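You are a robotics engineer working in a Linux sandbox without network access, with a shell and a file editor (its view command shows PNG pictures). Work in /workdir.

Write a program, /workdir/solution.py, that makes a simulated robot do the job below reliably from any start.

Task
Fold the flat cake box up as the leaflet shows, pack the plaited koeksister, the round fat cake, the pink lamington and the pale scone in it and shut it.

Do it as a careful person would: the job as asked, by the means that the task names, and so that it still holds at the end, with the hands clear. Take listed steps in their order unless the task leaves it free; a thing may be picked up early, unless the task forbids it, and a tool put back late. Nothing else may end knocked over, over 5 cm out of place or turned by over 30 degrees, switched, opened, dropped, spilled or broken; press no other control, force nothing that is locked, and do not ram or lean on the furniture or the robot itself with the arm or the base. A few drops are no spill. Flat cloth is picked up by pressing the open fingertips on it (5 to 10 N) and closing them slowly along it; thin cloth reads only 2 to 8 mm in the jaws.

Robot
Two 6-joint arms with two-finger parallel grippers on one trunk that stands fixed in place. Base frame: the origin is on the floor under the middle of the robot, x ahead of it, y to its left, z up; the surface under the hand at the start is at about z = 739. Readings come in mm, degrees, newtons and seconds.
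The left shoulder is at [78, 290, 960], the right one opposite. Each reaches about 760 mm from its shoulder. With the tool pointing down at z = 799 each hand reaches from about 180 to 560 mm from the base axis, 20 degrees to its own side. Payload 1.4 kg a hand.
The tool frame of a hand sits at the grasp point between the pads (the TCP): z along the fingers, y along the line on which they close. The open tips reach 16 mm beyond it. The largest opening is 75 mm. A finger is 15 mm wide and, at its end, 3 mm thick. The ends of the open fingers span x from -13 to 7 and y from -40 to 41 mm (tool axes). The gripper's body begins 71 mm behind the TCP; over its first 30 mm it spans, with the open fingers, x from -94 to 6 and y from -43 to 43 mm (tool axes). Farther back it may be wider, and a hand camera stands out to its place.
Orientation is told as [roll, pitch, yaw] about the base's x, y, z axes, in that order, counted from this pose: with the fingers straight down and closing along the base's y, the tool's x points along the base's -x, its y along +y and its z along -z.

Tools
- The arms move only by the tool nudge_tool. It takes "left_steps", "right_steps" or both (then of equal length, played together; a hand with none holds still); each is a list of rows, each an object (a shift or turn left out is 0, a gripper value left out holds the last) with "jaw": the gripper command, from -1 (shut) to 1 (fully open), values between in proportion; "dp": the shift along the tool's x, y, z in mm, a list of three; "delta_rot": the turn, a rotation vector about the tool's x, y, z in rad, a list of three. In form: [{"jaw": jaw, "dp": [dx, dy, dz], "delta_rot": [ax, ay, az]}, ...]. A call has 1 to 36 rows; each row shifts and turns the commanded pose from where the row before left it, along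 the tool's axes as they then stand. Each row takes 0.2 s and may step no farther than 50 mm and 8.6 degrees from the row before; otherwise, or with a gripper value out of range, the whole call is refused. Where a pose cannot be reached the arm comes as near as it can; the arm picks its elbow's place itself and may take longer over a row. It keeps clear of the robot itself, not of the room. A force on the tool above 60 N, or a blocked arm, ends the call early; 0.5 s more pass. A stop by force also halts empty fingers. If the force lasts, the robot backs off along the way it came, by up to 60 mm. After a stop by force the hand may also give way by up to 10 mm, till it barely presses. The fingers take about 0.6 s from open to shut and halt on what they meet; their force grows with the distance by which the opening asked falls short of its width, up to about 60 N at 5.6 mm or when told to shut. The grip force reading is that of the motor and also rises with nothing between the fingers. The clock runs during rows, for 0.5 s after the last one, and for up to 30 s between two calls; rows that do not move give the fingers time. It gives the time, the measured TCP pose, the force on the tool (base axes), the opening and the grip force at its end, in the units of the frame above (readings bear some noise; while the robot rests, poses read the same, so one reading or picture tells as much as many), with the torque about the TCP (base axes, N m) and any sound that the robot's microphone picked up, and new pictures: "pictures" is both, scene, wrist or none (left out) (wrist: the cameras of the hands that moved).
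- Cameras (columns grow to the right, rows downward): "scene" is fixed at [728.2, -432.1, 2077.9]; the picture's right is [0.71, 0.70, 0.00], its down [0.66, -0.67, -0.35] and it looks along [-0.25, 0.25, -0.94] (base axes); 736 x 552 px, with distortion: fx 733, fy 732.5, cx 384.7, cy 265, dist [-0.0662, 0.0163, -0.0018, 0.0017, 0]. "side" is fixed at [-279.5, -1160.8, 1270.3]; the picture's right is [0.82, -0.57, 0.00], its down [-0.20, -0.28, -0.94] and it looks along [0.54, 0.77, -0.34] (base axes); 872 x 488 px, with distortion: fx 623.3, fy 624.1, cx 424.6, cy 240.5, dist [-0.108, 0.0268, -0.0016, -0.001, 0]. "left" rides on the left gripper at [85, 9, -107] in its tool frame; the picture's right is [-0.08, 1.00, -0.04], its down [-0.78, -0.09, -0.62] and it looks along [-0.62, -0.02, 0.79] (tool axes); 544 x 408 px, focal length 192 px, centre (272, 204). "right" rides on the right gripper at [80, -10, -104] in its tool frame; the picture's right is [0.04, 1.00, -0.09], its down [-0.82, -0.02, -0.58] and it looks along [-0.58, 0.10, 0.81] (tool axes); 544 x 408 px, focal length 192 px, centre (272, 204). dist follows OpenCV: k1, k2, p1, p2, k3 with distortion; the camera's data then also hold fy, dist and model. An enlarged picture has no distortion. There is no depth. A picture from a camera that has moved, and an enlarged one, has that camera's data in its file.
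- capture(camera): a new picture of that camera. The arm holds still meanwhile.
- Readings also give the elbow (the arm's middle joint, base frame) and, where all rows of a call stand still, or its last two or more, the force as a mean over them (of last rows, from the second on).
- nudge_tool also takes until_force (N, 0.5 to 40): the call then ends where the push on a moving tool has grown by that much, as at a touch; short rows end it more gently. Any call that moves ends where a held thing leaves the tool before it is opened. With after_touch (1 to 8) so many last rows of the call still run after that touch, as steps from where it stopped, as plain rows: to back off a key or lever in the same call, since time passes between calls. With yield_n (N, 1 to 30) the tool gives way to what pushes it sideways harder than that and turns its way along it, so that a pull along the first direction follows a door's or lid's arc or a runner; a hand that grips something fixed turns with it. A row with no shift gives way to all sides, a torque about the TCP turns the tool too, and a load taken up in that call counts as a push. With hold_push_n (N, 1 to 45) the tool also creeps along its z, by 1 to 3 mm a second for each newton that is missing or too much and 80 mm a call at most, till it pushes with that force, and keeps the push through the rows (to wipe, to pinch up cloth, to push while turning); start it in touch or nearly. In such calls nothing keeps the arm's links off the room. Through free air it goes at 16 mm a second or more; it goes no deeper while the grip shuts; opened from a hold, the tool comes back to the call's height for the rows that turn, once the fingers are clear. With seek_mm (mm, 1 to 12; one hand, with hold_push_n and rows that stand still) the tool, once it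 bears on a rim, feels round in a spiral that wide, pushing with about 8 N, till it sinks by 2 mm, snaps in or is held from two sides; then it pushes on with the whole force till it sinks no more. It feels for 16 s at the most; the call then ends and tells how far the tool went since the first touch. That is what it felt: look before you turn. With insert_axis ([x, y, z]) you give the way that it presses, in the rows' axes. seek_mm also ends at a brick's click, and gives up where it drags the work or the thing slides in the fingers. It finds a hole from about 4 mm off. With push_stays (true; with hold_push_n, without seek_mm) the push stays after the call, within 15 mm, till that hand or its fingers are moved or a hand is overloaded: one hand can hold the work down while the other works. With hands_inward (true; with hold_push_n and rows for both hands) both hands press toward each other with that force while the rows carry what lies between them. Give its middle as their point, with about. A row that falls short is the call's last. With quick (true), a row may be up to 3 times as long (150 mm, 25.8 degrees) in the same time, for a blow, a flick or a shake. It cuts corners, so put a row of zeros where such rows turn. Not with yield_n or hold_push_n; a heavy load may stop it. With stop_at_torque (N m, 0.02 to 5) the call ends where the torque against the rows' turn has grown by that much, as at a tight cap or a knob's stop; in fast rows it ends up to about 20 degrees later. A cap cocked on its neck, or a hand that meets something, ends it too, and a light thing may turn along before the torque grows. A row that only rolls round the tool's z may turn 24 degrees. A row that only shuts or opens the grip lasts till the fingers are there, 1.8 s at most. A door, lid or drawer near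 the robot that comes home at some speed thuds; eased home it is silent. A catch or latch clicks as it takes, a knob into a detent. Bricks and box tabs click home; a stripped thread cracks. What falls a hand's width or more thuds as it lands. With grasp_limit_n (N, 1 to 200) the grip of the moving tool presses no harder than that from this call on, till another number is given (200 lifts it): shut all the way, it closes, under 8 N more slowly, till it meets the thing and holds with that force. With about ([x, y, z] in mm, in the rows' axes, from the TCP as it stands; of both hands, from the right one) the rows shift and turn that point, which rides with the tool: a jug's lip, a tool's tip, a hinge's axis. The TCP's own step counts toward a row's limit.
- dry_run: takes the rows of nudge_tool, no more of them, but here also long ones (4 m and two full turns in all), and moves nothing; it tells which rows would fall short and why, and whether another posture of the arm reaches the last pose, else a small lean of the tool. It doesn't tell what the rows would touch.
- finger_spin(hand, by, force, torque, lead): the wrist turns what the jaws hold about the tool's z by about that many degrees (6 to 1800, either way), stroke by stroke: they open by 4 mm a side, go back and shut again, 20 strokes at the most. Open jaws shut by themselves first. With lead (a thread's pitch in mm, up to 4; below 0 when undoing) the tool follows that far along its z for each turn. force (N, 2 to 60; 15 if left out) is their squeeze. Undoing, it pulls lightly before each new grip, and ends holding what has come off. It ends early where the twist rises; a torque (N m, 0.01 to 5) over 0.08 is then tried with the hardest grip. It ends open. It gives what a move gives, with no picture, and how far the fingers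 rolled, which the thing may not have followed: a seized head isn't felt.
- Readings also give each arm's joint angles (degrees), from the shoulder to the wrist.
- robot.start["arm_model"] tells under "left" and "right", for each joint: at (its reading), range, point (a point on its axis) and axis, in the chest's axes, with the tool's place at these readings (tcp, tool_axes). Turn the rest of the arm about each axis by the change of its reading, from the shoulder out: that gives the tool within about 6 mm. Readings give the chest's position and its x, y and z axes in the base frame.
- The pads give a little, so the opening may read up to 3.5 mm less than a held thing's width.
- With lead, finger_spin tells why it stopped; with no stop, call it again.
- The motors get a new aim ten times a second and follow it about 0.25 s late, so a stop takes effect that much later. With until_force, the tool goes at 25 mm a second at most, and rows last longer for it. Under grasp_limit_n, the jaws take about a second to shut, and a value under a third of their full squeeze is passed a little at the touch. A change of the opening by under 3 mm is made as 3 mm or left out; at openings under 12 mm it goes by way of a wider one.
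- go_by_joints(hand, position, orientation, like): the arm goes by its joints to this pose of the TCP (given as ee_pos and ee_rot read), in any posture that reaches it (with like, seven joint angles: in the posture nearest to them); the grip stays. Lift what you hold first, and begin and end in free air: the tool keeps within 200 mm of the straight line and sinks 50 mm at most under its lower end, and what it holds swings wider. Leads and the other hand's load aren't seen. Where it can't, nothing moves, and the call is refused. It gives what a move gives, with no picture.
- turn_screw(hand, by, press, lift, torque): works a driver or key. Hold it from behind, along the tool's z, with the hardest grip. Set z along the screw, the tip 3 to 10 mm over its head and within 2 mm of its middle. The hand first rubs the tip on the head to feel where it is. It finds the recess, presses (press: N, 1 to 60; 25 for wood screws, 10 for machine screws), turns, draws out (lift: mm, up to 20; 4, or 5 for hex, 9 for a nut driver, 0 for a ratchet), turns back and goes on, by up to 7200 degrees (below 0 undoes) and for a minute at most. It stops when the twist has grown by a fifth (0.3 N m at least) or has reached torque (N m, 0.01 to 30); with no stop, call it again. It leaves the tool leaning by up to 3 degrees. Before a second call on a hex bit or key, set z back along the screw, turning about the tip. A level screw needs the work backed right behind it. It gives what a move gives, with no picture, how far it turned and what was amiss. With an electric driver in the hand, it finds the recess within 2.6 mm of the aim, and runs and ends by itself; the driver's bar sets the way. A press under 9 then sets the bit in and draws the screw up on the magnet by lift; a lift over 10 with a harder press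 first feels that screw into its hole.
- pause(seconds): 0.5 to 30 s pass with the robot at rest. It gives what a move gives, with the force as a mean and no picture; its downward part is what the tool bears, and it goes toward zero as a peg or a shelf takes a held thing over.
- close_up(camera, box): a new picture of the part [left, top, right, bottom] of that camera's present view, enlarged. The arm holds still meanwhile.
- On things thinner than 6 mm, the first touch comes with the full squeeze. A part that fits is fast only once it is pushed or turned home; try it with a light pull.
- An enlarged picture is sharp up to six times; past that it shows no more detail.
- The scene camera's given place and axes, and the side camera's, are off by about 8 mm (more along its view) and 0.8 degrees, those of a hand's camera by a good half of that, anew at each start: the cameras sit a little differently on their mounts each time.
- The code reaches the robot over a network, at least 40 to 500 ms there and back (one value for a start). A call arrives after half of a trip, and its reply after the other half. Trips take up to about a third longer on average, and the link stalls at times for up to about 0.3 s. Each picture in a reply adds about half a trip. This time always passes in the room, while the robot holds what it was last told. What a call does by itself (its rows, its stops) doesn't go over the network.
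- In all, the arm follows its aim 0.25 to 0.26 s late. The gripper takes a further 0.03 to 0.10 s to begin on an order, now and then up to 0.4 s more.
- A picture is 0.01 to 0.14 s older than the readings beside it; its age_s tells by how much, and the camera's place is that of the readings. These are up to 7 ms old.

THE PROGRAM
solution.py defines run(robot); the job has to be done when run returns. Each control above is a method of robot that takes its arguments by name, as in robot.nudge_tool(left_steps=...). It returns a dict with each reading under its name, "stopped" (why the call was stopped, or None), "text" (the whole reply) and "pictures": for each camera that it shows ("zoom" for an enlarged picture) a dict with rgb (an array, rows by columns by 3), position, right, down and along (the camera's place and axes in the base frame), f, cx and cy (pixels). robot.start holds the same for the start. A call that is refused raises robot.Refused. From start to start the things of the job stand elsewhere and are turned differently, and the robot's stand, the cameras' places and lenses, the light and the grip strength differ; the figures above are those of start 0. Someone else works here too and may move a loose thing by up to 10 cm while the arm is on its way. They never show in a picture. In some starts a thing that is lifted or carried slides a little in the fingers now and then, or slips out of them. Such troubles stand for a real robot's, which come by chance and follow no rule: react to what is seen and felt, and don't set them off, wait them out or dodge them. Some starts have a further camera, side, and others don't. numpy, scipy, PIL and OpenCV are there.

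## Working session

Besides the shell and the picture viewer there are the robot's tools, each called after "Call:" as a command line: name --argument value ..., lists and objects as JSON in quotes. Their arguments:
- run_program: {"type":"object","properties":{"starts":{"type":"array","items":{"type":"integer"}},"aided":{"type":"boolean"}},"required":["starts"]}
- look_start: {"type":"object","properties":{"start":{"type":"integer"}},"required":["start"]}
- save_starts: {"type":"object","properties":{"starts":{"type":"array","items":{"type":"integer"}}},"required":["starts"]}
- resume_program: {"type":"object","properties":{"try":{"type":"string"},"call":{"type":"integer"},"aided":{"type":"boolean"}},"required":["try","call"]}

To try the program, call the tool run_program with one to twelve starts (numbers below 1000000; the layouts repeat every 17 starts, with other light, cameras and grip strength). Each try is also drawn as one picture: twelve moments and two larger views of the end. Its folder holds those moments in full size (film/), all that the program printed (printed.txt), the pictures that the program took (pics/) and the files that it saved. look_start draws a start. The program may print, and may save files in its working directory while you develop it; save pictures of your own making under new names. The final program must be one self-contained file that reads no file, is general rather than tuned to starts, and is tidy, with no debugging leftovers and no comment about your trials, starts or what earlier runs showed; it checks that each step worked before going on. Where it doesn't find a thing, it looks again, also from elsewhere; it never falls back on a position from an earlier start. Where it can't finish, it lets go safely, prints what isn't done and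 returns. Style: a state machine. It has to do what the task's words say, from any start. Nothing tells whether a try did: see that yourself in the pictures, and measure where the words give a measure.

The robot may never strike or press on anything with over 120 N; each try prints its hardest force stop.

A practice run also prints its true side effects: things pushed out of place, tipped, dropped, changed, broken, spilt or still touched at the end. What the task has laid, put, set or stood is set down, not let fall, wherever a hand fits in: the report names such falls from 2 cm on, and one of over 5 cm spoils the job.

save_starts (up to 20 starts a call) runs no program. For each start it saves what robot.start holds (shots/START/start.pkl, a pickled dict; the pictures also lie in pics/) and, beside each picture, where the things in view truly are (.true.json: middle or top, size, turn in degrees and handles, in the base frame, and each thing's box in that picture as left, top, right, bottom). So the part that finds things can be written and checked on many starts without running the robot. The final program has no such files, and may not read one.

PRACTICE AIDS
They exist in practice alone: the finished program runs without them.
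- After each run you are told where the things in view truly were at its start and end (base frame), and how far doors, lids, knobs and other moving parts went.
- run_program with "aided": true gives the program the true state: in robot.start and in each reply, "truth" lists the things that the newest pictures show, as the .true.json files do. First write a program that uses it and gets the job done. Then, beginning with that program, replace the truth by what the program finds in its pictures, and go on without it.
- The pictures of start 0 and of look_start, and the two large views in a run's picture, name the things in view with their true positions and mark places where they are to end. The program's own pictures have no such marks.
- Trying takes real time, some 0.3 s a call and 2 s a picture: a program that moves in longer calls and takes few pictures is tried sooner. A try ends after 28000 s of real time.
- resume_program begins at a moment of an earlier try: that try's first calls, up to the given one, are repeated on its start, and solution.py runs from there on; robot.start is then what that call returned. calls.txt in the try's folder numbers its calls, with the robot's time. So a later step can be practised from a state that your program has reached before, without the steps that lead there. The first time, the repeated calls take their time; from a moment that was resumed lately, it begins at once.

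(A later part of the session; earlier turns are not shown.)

Call:
run_program --starts '[1,2,5,9,12,3]' --aided true

```text
start 1: the program ran to its end; ended at 1029 s after 442 calls; force stops 0; side effects: none; picture: runs/061_start1/film.png
truly, at the start (base frame, mm): flat cake box middle [426.0, -342.0, 749.0], turned -172.0 degrees; plaited koeksister middle [651.0, 99.0, 761.0], turned -180.0 degrees; flat cake box inside top [427.0, -344.0, 751.0], turned -172.0 degrees; round fat cake middle [747.0, -108.0, 766.0], turned -147.0 degrees; pink lamington middle [719.0, -52.0, 766.0], turned -142.0 degrees; pale scone middle [674.0, 20.0, 766.0], turned 75.0 degrees; flat cake box right front ear middle [301.0, -251.0, 749.0], turned to -0.0 degrees (shut 90.0, open 0.0); flat cake box front wall middle [412.0, -236.0, 749.0], turned to -0.0 degrees (shut 90.0, open 0.0); flat cake box wall top middle [408.0, -207.0, 749.0], turned to -0.0 degrees (shut 90.0, open 0.0); flat cake box inner wall middle [404.0, -179.0, 749.0], turned to -0.0 degrees (shut 90.0, open 0.0); flat cake box right side middle [315.0, -358.0, 749.0], turned to 0.0 degrees (shut 90.0, open 0.0); flat cake box left front ear middle [523.0, -220.0, 749.0], turned to -0.0 degrees (shut 90.0, open 0.0); flat cake box right back ear middle [330.0, -463.0, 749.0], turned to 0.0 degrees (shut 90.0, open 0.0); flat cake box left side middle [538.0, -327.0, 749.0], turned to 0.0 degrees (shut 90.0, open 0.0); flat cake box back wall middle [441.0, -448.0, 749.0], turned to -0.0 degrees (shut 90.0, open 0.0); flat cake box left back ear middle [552.0, -433.0, 749.0], turned to 0.0 degrees (shut 90.0, open 0.0)
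truly, at the end (base frame, mm): flat cake box middle [379.0, -134.0, 749.0], turned 176.0 degrees; plaited koeksister middle [651.0, 99.0, 761.0], turned -180.0 degrees; flat cake box inside top [379.0, -136.0, 751.0], turned 176.0 degrees; round fat cake middle [747.0, -108.0, 766.0], turned -147.0 degrees; pink lamington middle [719.0, -52.0, 766.0], turned -142.0 degrees; pale scone middle [674.0, 20.0, 766.0], turned 75.0 degrees; flat cake box right back ear middle [316.0, -207.0, 775.0], turned to 91.1 degrees (shut 90.0, open 0.0); flat cake box right side middle [292.0, -128.0, 775.0], turned to 89.0 degrees (shut 90.0, open 0.0); flat cake box right front ear middle [327.0, -52.0, 775.0], turned to 89.6 degrees (shut 90.0, open 0.0); flat cake box back wall middle [372.0, -241.0, 749.0], turned to -0.0 degrees (shut 90.0, open 0.0); flat cake box wall top middle [384.0, -55.0, 801.0], turned to 83.2 degrees (shut 90.0, open 0.0); flat cake box left back ear middle [432.0, -215.0, 775.0], turned to 90.9 degrees (shut 90.0, open 0.0); flat cake box right lid wing middle [263.0, -339.0, 749.0], turned to 0.1 degrees (shut 90.0, open 0.0); flat cake box inner wall middle [384.0, -59.0, 776.0], turned to 96.0 degrees (shut 90.0, open 0.0); flat cake box front wall middle [384.0, -52.0, 775.0], turned to 89.5 degrees (shut 90.0, open 0.0); flat cake box lid middle [365.0, -343.0, 749.0], turned to 0.0 degrees (shut 90.0, open 0.0)
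truly, parts that move: flat cake box right front ear turns from 90 (shut) to 0 (open) degrees: -0 at the start, -78.2 to 157.8 on the way, 89.6 at the end; flat cake box front wall turns from 90 (shut) to 0 (open) degrees: -0 at the start, -3.3 to 90.6 on the way, 89.5 at the end; flat cake box wall top turns from 90 (shut) to 0 (open) degrees: -0 at the start, -2.1 to 84.4 on the way, 83.2 at the end; flat cake box inner wall turns from 90 (shut) to 0 (open) degrees: -0 at the start, -2.4 to 130.4 on the way, 96 at the end; flat cake box right side turns from 90 (shut) to 0 (open) degrees: 0 at the start, 0 to 160.9 on the way, 89 at the end; flat cake box left front ear turns from 90 (shut) to 0 (open) degrees: -0 at the start, -53 to 154.5 on the way, 89.6 at the end; flat cake box right back ear turns from 90 (shut) to 0 (open) degrees: 0 at the start, -78.2 to 157.3 on the way, 91.1 at the end; flat cake box left side turns from 90 (shut) to 0 (open) degrees: 0 at the start, 0 to 155.7 on the way, 89.6 at the end
fold_wings trouble: the right hand can't get at the near wing
fold_wings trouble: the right hand can't get at the near wing
fold_wings trouble: the right hand can't get at the near wing
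gave up fold_wings

start 2: the program ran to its end; ended at 1096 s after 453 calls; force stops 2, the hardest at 60 N; side effects: none; picture: runs/061_start2/film.png
truly, at the start (base frame, mm): flat cake box middle [440.0, -336.0, 746.0], turned -160.0 degrees; plaited koeksister middle [653.0, 31.0, 758.0], turned -113.0 degrees; flat cake box inside top [441.0, -338.0, 748.0], turned -160.0 degrees; round fat cake middle [463.0, 109.0, 762.0], turned -59.0 degrees; pink lamington middle [546.0, 112.0, 761.0], turned 124.0 degrees; pale scone middle [577.0, 49.0, 762.0], turned 4.0 degrees; flat cake box inner wall middle [383.0, -182.0, 746.0], turned to -0.0 degrees (shut 90.0, open 0.0); flat cake box wall top middle [393.0, -209.0, 746.0], turned to -0.0 degrees (shut 90.0, open 0.0); flat cake box right front ear middle [298.0, -274.0, 746.0], turned to -0.0 degrees (shut 90.0, open 0.0); flat cake box front wall middle [403.0, -236.0, 746.0], turned to -0.0 degrees (shut 90.0, open 0.0); flat cake box right side middle [335.0, -375.0, 746.0], turned to 0.0 degrees (shut 90.0, open 0.0); flat cake box left front ear middle [508.0, -197.0, 746.0], turned to -0.0 degrees (shut 90.0, open 0.0); flat cake box left side middle [545.0, -298.0, 746.0], turned to 0.0 degrees (shut 90.0, open 0.0); flat cake box right back ear middle [372.0, -475.0, 746.0], turned to 0.0 degrees (shut 90.0, open 0.0); flat cake box back wall middle [477.0, -437.0, 746.0], turned to -0.0 degrees (shut 90.0, open 0.0); flat cake box left back ear middle [582.0, -398.0, 746.0], turned to 0.0 degrees (shut 90.0, open 0.0)
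truly, at the end (base frame, mm): flat cake box middle [417.0, -139.0, 746.0], turned 178.0 degrees; plaited koeksister middle [653.0, 31.0, 758.0], turned -113.0 degrees; flat cake box inside top [417.0, -140.0, 748.0], turned 178.0 degrees; round fat cake middle [463.0, 109.0, 762.0], turned -59.0 degrees; pink lamington middle [546.0, 112.0, 761.0], turned 124.0 degrees; pale scone middle [577.0, 49.0, 762.0], turned 4.0 degrees; flat cake box right back ear middle [355.0, -214.0, 773.0], turned to 91.3 degrees (shut 90.0, open 0.0); flat cake box right side middle [330.0, -135.0, 772.0], turned to 88.2 degrees (shut 90.0, open 0.0); flat cake box right lid wing middle [307.0, -347.0, 746.0], turned to 0.0 degrees (shut 90.0, open 0.0); flat cake box right front ear middle [363.0, -60.0, 773.0], turned to 93.2 degrees (shut 90.0, open 0.0); flat cake box back wall middle [413.0, -246.0, 746.0], turned to -0.3 degrees (shut 90.0, open 0.0); flat cake box lid middle [409.0, -348.0, 746.0], turned to 0.2 degrees (shut 90.0, open 0.0); flat cake box left back ear middle [472.0, -219.0, 772.0], turned to 89.9 degrees (shut 90.0, open 0.0); flat cake box inner wall middle [422.0, -32.0, 813.0], turned to 64.8 degrees (shut 90.0, open 0.0); flat cake box wall top middle [422.0, -22.0, 788.0], turned to 2.0 degrees (shut 90.0, open 0.0); flat cake box front wall middle [422.0, -41.0, 766.0], turned to 50.2 degrees (shut 90.0, open 0.0)
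truly, parts that move: flat cake box inner wall turns from 90 (shut) to 0 (open) degrees: -0 at the start, -0.1 to 128.4 on the way, 64.8 at the end; flat cake box wall top turns from 90 (shut) to 0 (open) degrees: -0 at the start, -0.2 to 13.3 on the way, 2 at the end; flat cake box right front ear turns from 90 (shut) to 0 (open) degrees: -0 at the start, -78.9 to 158.1 on the way, 93.2 at the end; flat cake box front wall turns from 90 (shut) to 0 (open) degrees: -0 at the start, -2.6 to 90.8 on the way, 50.2 at the end; flat cake box right side turns from 90 (shut) to 0 (open) degrees: 0 at the start, 0 to 161.9 on the way, 88.2 at the end; flat cake box left front ear turns from 90 (shut) to 0 (open) degrees: -0 at the start, -75.1 to 150.3 on the way, 88.5 at the end; flat cake box left side turns from 90 (shut) to 0 (open) degrees: 0 at the start, 0 to 159.9 on the way, 89.4 at the end; flat cake box right back ear turns from 90 (shut) to 0 (open) degrees: 0 at the start, -78.9 to 157.2 on the way, 91.3 at the end
fold_sides trouble: stopped in row 10 (right hand): the force on the tool passed its limit at 60 N (
fold_sides trouble: stopped in row 10 (right hand): the force on the tool passed its limit at 60 N (
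fold_front trouble: something holds the left hand back
gave up fold_front

start 5: the program ran to its end; ended at 675 s after 238 calls; force stops 0; side effects: none; picture: runs/061_start5/film.png
truly, at the start (base frame, mm): flat cake box middle [360.0, -262.0, 742.0], turned 174.0 degrees; plaited koeksister middle [382.0, 193.0, 755.0], turned -163.0 degrees; flat cake box inside top [360.0, -264.0, 744.0], turned 174.0 degrees; round fat cake middle [399.0, 135.0, 759.0], turned 60.0 degrees; pink lamington middle [387.0, 46.0, 758.0], turned 20.0 degrees; pale scone middle [406.0, -16.0, 758.0], turned 128.0 degrees; flat cake box front wall middle [372.0, -155.0, 742.0], turned to -0.0 degrees (shut 90.0, open 0.0); flat cake box wall top middle [376.0, -127.0, 742.0], turned to -0.0 degrees (shut 90.0, open 0.0); flat cake box right front ear middle [261.0, -142.0, 742.0], turned to -0.0 degrees (shut 90.0, open 0.0); flat cake box right side middle [249.0, -249.0, 742.0], turned to 0.0 degrees (shut 90.0, open 0.0); flat cake box inner wall middle [379.0, -98.0, 742.0], turned to -0.0 degrees (shut 90.0, open 0.0); flat cake box left front ear middle [484.0, -168.0, 742.0], turned to -0.0 degrees (shut 90.0, open 0.0); flat cake box left side middle [472.0, -274.0, 742.0], turned to 0.0 degrees (shut 90.0, open 0.0); flat cake box back wall middle [348.0, -368.0, 742.0], turned to -0.0 degrees (shut 90.0, open 0.0); flat cake box right back ear middle [237.0, -355.0, 742.0], turned to 0.0 degrees (shut 90.0, open 0.0); flat cake box left back ear middle [460.0, -380.0, 742.0], turned to 0.0 degrees (shut 90.0, open 0.0)
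truly, at the end (base frame, mm): flat cake box middle [372.0, -293.0, 743.0], turned -177.0 degrees; plaited koeksister middle [382.0, 193.0, 755.0], turned -163.0 degrees; flat cake box inside top [373.0, -295.0, 744.0], turned -177.0 degrees; round fat cake middle [399.0, 135.0, 759.0], turned 60.0 degrees; pink lamington middle [387.0, 46.0, 758.0], turned 20.0 degrees; pale scone middle [406.0, -16.0, 758.0], turned 128.0 degrees; flat cake box right front ear middle [254.0, -193.0, 743.0], turned to 0.1 degrees (shut 90.0, open 0.0); flat cake box right side middle [261.0, -300.0, 743.0], turned to 1.1 degrees (shut 90.0, open 0.0); flat cake box front wall middle [366.0, -186.0, 743.0], turned to 0.1 degrees (shut 90.0, open 0.0); flat cake box wall top middle [364.0, -157.0, 743.0], turned to -0.0 degrees (shut 90.0, open 0.0); flat cake box right back ear middle [267.0, -407.0, 743.0], turned to 0.1 degrees (shut 90.0, open 0.0); flat cake box inner wall middle [363.0, -129.0, 743.0], turned to -0.0 degrees (shut 90.0, open 0.0); flat cake box left side middle [456.0, -288.0, 768.0], turned to 97.4 degrees (shut 90.0, open 0.0); flat cake box back wall middle [379.0, -400.0, 742.0], turned to -0.0 degrees (shut 90.0, open 0.0); flat cake box left front ear middle [470.0, -188.0, 770.0], turned to -45.0 degrees (shut 90.0, open 0.0); enamel cake tray middle [408.0, 85.0, 747.0], turned -174.0 degrees
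truly, parts that move: flat cake box front wall turns from 90 (shut) to 0 (open) degrees: -0 at the start, -0 to 0.2 on the way, 0.1 at the end; flat cake box wall top turns from 90 (shut) to 0 (open) degrees: -0 at the start, -0 to -0 on the way, -0 at the end; flat cake box right front ear turns from 90 (shut) to 0 (open) degrees: -0 at the start, -0 to 0.1 on the way, 0.1 at the end; flat cake box right side turns from 90 (shut) to 0 (open) degrees: 0 at the start, 0 to 1.1 on the way, 1.1 at the end; flat cake box inner wall turns from 90 (shut) to 0 (open) degrees: -0 at the start, -0 to -0 on the way, -0 at the end; flat cake box left front ear turns from 90 (shut) to 0 (open) degrees: -0 at the start, -78.8 to -0 on the way, -45 at the end; flat cake box left side turns from 90 (shut) to 0 (open) degrees: 0 at the start, 0 to 163.1 on the way, 97.4 at the end; flat cake box back wall turns from 90 (shut) to 0 (open) degrees: -0 at the start, -0.2 to 0.1 on the way, -0 at the end
gave up fold_sides

start 9: the program ran to its end; ended at 1449 s after 631 calls; force stops 1, the hardest at 60 N; side effects: cake lamington is still touched; picture: runs/061_start9/film.png
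truly, at the start (base frame, mm): flat cake box middle [323.0, -163.0, 738.0], turned 175.0 degrees; plaited koeksister middle [558.0, 93.0, 752.0], turned 124.0 degrees; flat cake box inside top [323.0, -165.0, 740.0], turned 175.0 degrees; round fat cake middle [331.0, 75.0, 754.0], turned -180.0 degrees; pink lamington middle [393.0, 84.0, 755.0], turned 104.0 degrees; pale scone middle [469.0, 88.0, 754.0], turned 149.0 degrees; flat cake box left side middle [434.0, -174.0, 738.0], turned to 0.0 degrees (shut 90.0, open 0.0); flat cake box front wall middle [333.0, -56.0, 738.0], turned to -0.0 degrees (shut 90.0, open 0.0); flat cake box back wall middle [313.0, -270.0, 738.0], turned to -0.0 degrees (shut 90.0, open 0.0); flat cake box left front ear middle [444.0, -67.0, 738.0], turned to -0.0 degrees (shut 90.0, open 0.0); flat cake box left back ear middle [424.0, -280.0, 738.0], turned to 0.0 degrees (shut 90.0, open 0.0); flat cake box wall top middle [336.0, -28.0, 738.0], turned to -0.0 degrees (shut 90.0, open 0.0); flat cake box right side middle [211.0, -153.0, 738.0], turned to 0.0 degrees (shut 90.0, open 0.0); flat cake box inner wall middle [338.0, 1.0, 738.0], turned to -0.0 degrees (shut 90.0, open 0.0); flat cake box right front ear middle [221.0, -46.0, 738.0], turned to -0.0 degrees (shut 90.0, open 0.0); flat cake box right back ear middle [201.0, -259.0, 738.0], turned to 0.0 degrees (shut 90.0, open 0.0)
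truly, at the end (base frame, mm): flat cake box middle [400.0, -136.0, 738.0], turned 179.0 degrees; plaited koeksister middle [558.0, 93.0, 752.0], turned 124.0 degrees; flat cake box inside top [400.0, -137.0, 740.0], turned 179.0 degrees; round fat cake middle [436.0, -171.0, 753.0], turned 131.0 degrees; pink lamington middle [386.0, 93.0, 817.0], turned 105.0 degrees; pale scone middle [361.0, -168.0, 753.0], turned 161.0 degrees; enamel cake tray middle [448.0, 88.0, 743.0], turned 86.0 degrees; flat cake box wall top middle [402.0, -57.0, 789.0], turned to 92.4 degrees (shut 90.0, open 0.0); flat cake box front wall middle [402.0, -54.0, 764.0], turned to 89.5 degrees (shut 90.0, open 0.0); flat cake box right front ear middle [345.0, -56.0, 764.0], turned to 89.6 degrees (shut 90.0, open 0.0); flat cake box inner wall middle [402.0, -61.0, 764.0], turned to 86.8 degrees (shut 90.0, open 0.0); flat cake box right lid wing middle [317.0, -323.0, 815.0], turned to 98.9 degrees (shut 90.0, open 0.0); flat cake box left front ear middle [459.0, -59.0, 763.0], turned to 89.6 degrees (shut 90.0, open 0.0); flat cake box right back ear middle [340.0, -212.0, 764.0], turned to 91.7 degrees (shut 90.0, open 0.0); flat cake box right side middle [314.0, -134.0, 764.0], turned to 90.1 degrees (shut 90.0, open 0.0); flat cake box lid middle [396.0, -331.0, 796.0], turned to -0.3 degrees (shut 90.0, open 0.0)
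truly, parts that move: flat cake box left side turns from 90 (shut) to 0 (open) degrees: 0 at the start, 0 to 162.1 on the way, 91.4 at the end; flat cake box front wall turns from 90 (shut) to 0 (open) degrees: -0 at the start, -3.4 to 90.6 on the way, 89.5 at the end; flat cake box back wall turns from 90 (shut) to 0 (open) degrees: -0 at the start, -0.5 to 27.2 on the way, 27.2 at the end; flat cake box left front ear turns from 90 (shut) to 0 (open) degrees: -0 at the start, -78.9 to 152 on the way, 89.6 at the end; flat cake box left back ear turns from 90 (shut) to 0 (open) degrees: 0 at the start, -78.9 to 154.3 on the way, 89.4 at the end; flat cake box wall top turns from 90 (shut) to 0 (open) degrees: -0 at the start, -2.4 to 93.9 on the way, 92.4 at the end; flat cake box right side turns from 90 (shut) to 0 (open) degrees: 0 at the start, 0 to 160.6 on the way, 90.1 at the end; flat cake box inner wall turns from 90 (shut) to 0 (open) degrees: -0 at the start, -2.6 to 135.1 on the way, 86.8 at the end
fold_wings trouble: stopped in row 4 (right hand): the force on the tool passed its limit at 60 N (t
pack trouble: the lamington isn't in the fingers
pack trouble: the lamington isn't in the fingers
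pack trouble: the lamington isn't in the fingers
gave up pack

start 12: the program ran to its end; ended at 1532 s after 688 calls; force stops 0; side effects: none; picture: runs/061_start12/film.png
truly, at the start (base frame, mm): flat cake box middle [463.0, -175.0, 735.0], turned -163.0 degrees; plaited koeksister middle [635.0, 110.0, 747.0], turned 127.0 degrees; flat cake box inside top [464.0, -177.0, 736.0], turned -163.0 degrees; round fat cake middle [691.0, 167.0, 752.0], turned -79.0 degrees; pink lamington middle [712.0, 267.0, 751.0], turned 123.0 degrees; pale scone middle [787.0, 286.0, 750.0], turned 163.0 degrees; flat cake box right front ear middle [325.0, -104.0, 735.0], turned to -0.0 degrees (shut 90.0, open 0.0); flat cake box front wall middle [433.0, -72.0, 735.0], turned to -0.0 degrees (shut 90.0, open 0.0); flat cake box wall top middle [424.0, -44.0, 735.0], turned to -0.0 degrees (shut 90.0, open 0.0); flat cake box right side middle [356.0, -207.0, 735.0], turned to 0.0 degrees (shut 90.0, open 0.0); flat cake box inner wall middle [416.0, -17.0, 735.0], turned to -0.0 degrees (shut 90.0, open 0.0); flat cake box left front ear middle [540.0, -40.0, 735.0], turned to -0.0 degrees (shut 90.0, open 0.0); flat cake box right back ear middle [386.0, -309.0, 735.0], turned to 0.0 degrees (shut 90.0, open 0.0); flat cake box back wall middle [494.0, -278.0, 735.0], turned to -0.0 degrees (shut 90.0, open 0.0); flat cake box left side middle [571.0, -143.0, 735.0], turned to 0.0 degrees (shut 90.0, open 0.0); flat cake box left back ear middle [601.0, -246.0, 735.0], turned to 0.0 degrees (shut 90.0, open 0.0)
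truly, at the end (base frame, mm): flat cake box middle [417.0, -127.0, 735.0], turned -179.0 degrees; plaited koeksister middle [391.0, -103.0, 746.0], turned 179.0 degrees; flat cake box inside top [417.0, -129.0, 736.0], turned -179.0 degrees; round fat cake middle [455.0, -163.0, 751.0], turned -153.0 degrees; pink lamington middle [467.0, -104.0, 750.0], turned 91.0 degrees; pale scone middle [382.0, -162.0, 749.0], turned 88.0 degrees; flat cake box right lid wing middle [338.0, -133.0, 764.0], turned to 96.4 degrees (shut 90.0, open 0.0); flat cake box right back ear middle [361.0, -207.0, 760.0], turned to 89.5 degrees (shut 90.0, open 0.0); flat cake box right side middle [331.0, -129.0, 760.0], turned to 90.7 degrees (shut 90.0, open 0.0); flat cake box lid middle [417.0, -134.0, 784.0], turned to 93.7 degrees (shut 90.0, open 0.0); flat cake box back wall middle [418.0, -210.0, 760.0], turned to 87.6 degrees (shut 90.0, open 0.0); flat cake box right front ear middle [359.0, -50.0, 760.0], turned to 89.6 degrees (shut 90.0, open 0.0); flat cake box wall top middle [416.0, -49.0, 786.0], turned to 93.2 degrees (shut 90.0, open 0.0); flat cake box lid flap middle [416.0, -57.0, 761.0], turned to 86.0 degrees (shut 90.0, open 0.0); flat cake box left back ear middle [476.0, -205.0, 760.0], turned to 89.5 degrees (shut 90.0, open 0.0); flat cake box inner wall middle [416.0, -53.0, 760.0], turned to 86.0 degrees (shut 90.0, open 0.0)
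truly, parts that move: flat cake box right front ear turns from 90 (shut) to 0 (open) degrees: -0 at the start, -76.7 to 157.6 on the way, 89.6 at the end; flat cake box front wall turns from 90 (shut) to 0 (open) degrees: -0 at the start, -2.6 to 90.6 on the way, 89.5 at the end; flat cake box wall top turns from 90 (shut) to 0 (open) degrees: -0 at the start, -1.2 to 94.8 on the way, 93.2 at the end; flat cake box right side turns from 90 (shut) to 0 (open) degrees: 0 at the start, 0 to 160.3 on the way, 90.7 at the end; flat cake box inner wall turns from 90 (shut) to 0 (open) degrees: -0 at the start, -0 to 136.6 on the way, 86 at the end; flat cake box left front ear turns from 90 (shut) to 0 (open) degrees: -0 at the start, -72.3 to 155.6 on the way, 89.6 at the end; flat cake box right back ear turns from 90 (shut) to 0 (open) degrees: 0 at the start, -76.6 to 157.9 on the way, 89.5 at the end; flat cake box back wall turns from 90 (shut) to 0 (open) degrees: -0 at the start, -1 to 90.5 on the way, 87.6 at the end
pack trouble: the lamington isn't in the fingers
check_lid trouble: the flap or a wing is outside the box
check_lid trouble: the flap or a wing is outside the box
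check_lid trouble: the flap or a wing is outside the box
gave up check_lid

start 3: the program ran to its end; ended at 1713 s after 789 calls; force stops 2, the hardest at 87 N; side effects: cake box front is still touched; cake box roll is still touched; picture: runs/061_start3/film.png
truly, at the start (base frame, mm): flat cake box middle [473.0, -204.0, 741.0], turned 153.0 degrees; plaited koeksister middle [720.0, 63.0, 753.0], turned -69.0 degrees; flat cake box inside top [473.0, -206.0, 742.0], turned 153.0 degrees; round fat cake middle [653.0, 80.0, 757.0], turned 106.0 degrees; pink lamington middle [593.0, 143.0, 758.0], turned -46.0 degrees; pale scone middle [519.0, 159.0, 756.0], turned -23.0 degrees; flat cake box right back ear middle [325.0, -249.0, 741.0], turned to 0.0 degrees (shut 90.0, open 0.0); flat cake box right side middle [373.0, -154.0, 741.0], turned to 0.0 degrees (shut 90.0, open 0.0); flat cake box back wall middle [425.0, -300.0, 741.0], turned to -0.0 degrees (shut 90.0, open 0.0); flat cake box right lid wing middle [287.0, -348.0, 741.0], turned to 0.0 degrees (shut 90.0, open 0.0); flat cake box lid middle [379.0, -391.0, 741.0], turned to 0.0 degrees (shut 90.0, open 0.0); flat cake box right front ear middle [422.0, -58.0, 741.0], turned to -0.0 degrees (shut 90.0, open 0.0); flat cake box front wall middle [522.0, -108.0, 741.0], turned to -0.0 degrees (shut 90.0, open 0.0); flat cake box left back ear middle [525.0, -350.0, 741.0], turned to 0.0 degrees (shut 90.0, open 0.0); flat cake box left side middle [574.0, -255.0, 741.0], turned to -0.0 degrees (shut 90.0, open 0.0); flat cake box wall top middle [534.0, -83.0, 741.0], turned to -0.0 degrees (shut 90.0, open 0.0)
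truly, at the end (base frame, mm): flat cake box middle [412.0, -124.0, 741.0], turned 178.0 degrees; plaited koeksister middle [390.0, -99.0, 752.0], turned -1.0 degrees; flat cake box inside top [412.0, -125.0, 742.0], turned 178.0 degrees; round fat cake middle [372.0, -161.0, 756.0], turned 32.0 degrees; pink lamington middle [461.0, -97.0, 756.0], turned -1.0 degrees; pale scone middle [448.0, -163.0, 755.0], turned -36.0 degrees; flat cake box wall top middle [414.0, -45.0, 792.0], turned to 88.7 degrees (shut 90.0, open 0.0); flat cake box front wall middle [414.0, -42.0, 766.0], turned to 89.5 degrees (shut 90.0, open 0.0); flat cake box inner wall middle [414.0, -49.0, 767.0], turned to 90.5 degrees (shut 90.0, open 0.0); flat cake box right front ear middle [357.0, -43.0, 767.0], turned to 89.6 degrees (shut 90.0, open 0.0); flat cake box left front ear middle [472.0, -47.0, 767.0], turned to 89.6 degrees (shut 90.0, open 0.0); flat cake box right side middle [325.0, -121.0, 766.0], turned to 89.2 degrees (shut 90.0, open 0.0); flat cake box left side middle [499.0, -126.0, 766.0], turned to 89.2 degrees (shut 90.0, open 0.0); flat cake box right lid wing middle [325.0, -329.0, 780.0], turned to 96.7 degrees (shut 90.0, open 0.0); flat cake box right back ear middle [351.0, -199.0, 767.0], turned to 91.5 degrees (shut 90.0, open 0.0); flat cake box left back ear middle [467.0, -204.0, 767.0], turned to 89.0 degrees (shut 90.0, open 0.0)
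truly, parts that move: flat cake box right back ear turns from 90 (shut) to 0 (open) degrees: 0 at the start, -76.9 to 158.1 on the way, 91.5 at the end; flat cake box right side turns from 90 (shut) to 0 (open) degrees: 0 at the start, 0 to 160.4 on the way, 89.2 at the end; flat cake box back wall turns from 90 (shut) to 0 (open) degrees: -0 at the start, -2.8 to 26.8 on the way, 10.7 at the end; flat cake box right lid wing turns from 90 (shut) to 0 (open) degrees: 0 at the start, 0 to 163.9 on the way, 96.7 at the end; flat cake box lid turns from 90 (shut) to 0 (open) degrees: 0 at the start, -4.1 to 11.6 on the way, -3.1 at the end; flat cake box right front ear turns from 90 (shut) to 0 (open) degrees: -0 at the start, -76.9 to 157.1 on the way, 89.6 at the end; flat cake box front wall turns from 90 (shut) to 0 (open) degrees: -0 at the start, -4.7 to 90.6 on the way, 89.5 at the end; flat cake box left back ear turns from 90 (shut) to 0 (open) degrees: 0 at the start, -78.8 to 153.9 on the way, 89 at the end
fold_front trouble: stopped in row 3 (right hand): the force on the tool passed its limit at 87 N (t
fold_front trouble: stopped in row 5 (right hand): the force on the tool passed its limit at 73 N (t
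pack trouble: the lamington isn't where it was
shut trouble: the left hand can't get at the front
shut trouble: the right hand can't get at the back
shut trouble: the right hand can't get at the back
gave up shut
```

```bash
cd /workdir && ls runs | tail -20 && wc -l dev/k*.py dev/x5.py dev/dbg.py
```

```text
057_start5
057_start8
058_start0
058_start1
058_start12
058_start2
058_start5
059_start2
060_start1
060_start12
060_start2
060_start3
060_start5
060_start9
061_start1
061_start12
061_start2
061_start3
061_start5
061_start9
   195 dev/k1_geom.py
   294 dev/k2_vision.py
   381 dev/k3_motion.py
   191 dev/k4_scene.py
   262 dev/k4_track.py
   373 dev/k5_fold.py
   189 dev/k6_cakes.py
   269 dev/k7_job.py
    24 dev/x5.py
    72 dev/dbg.py
  2250 total
```

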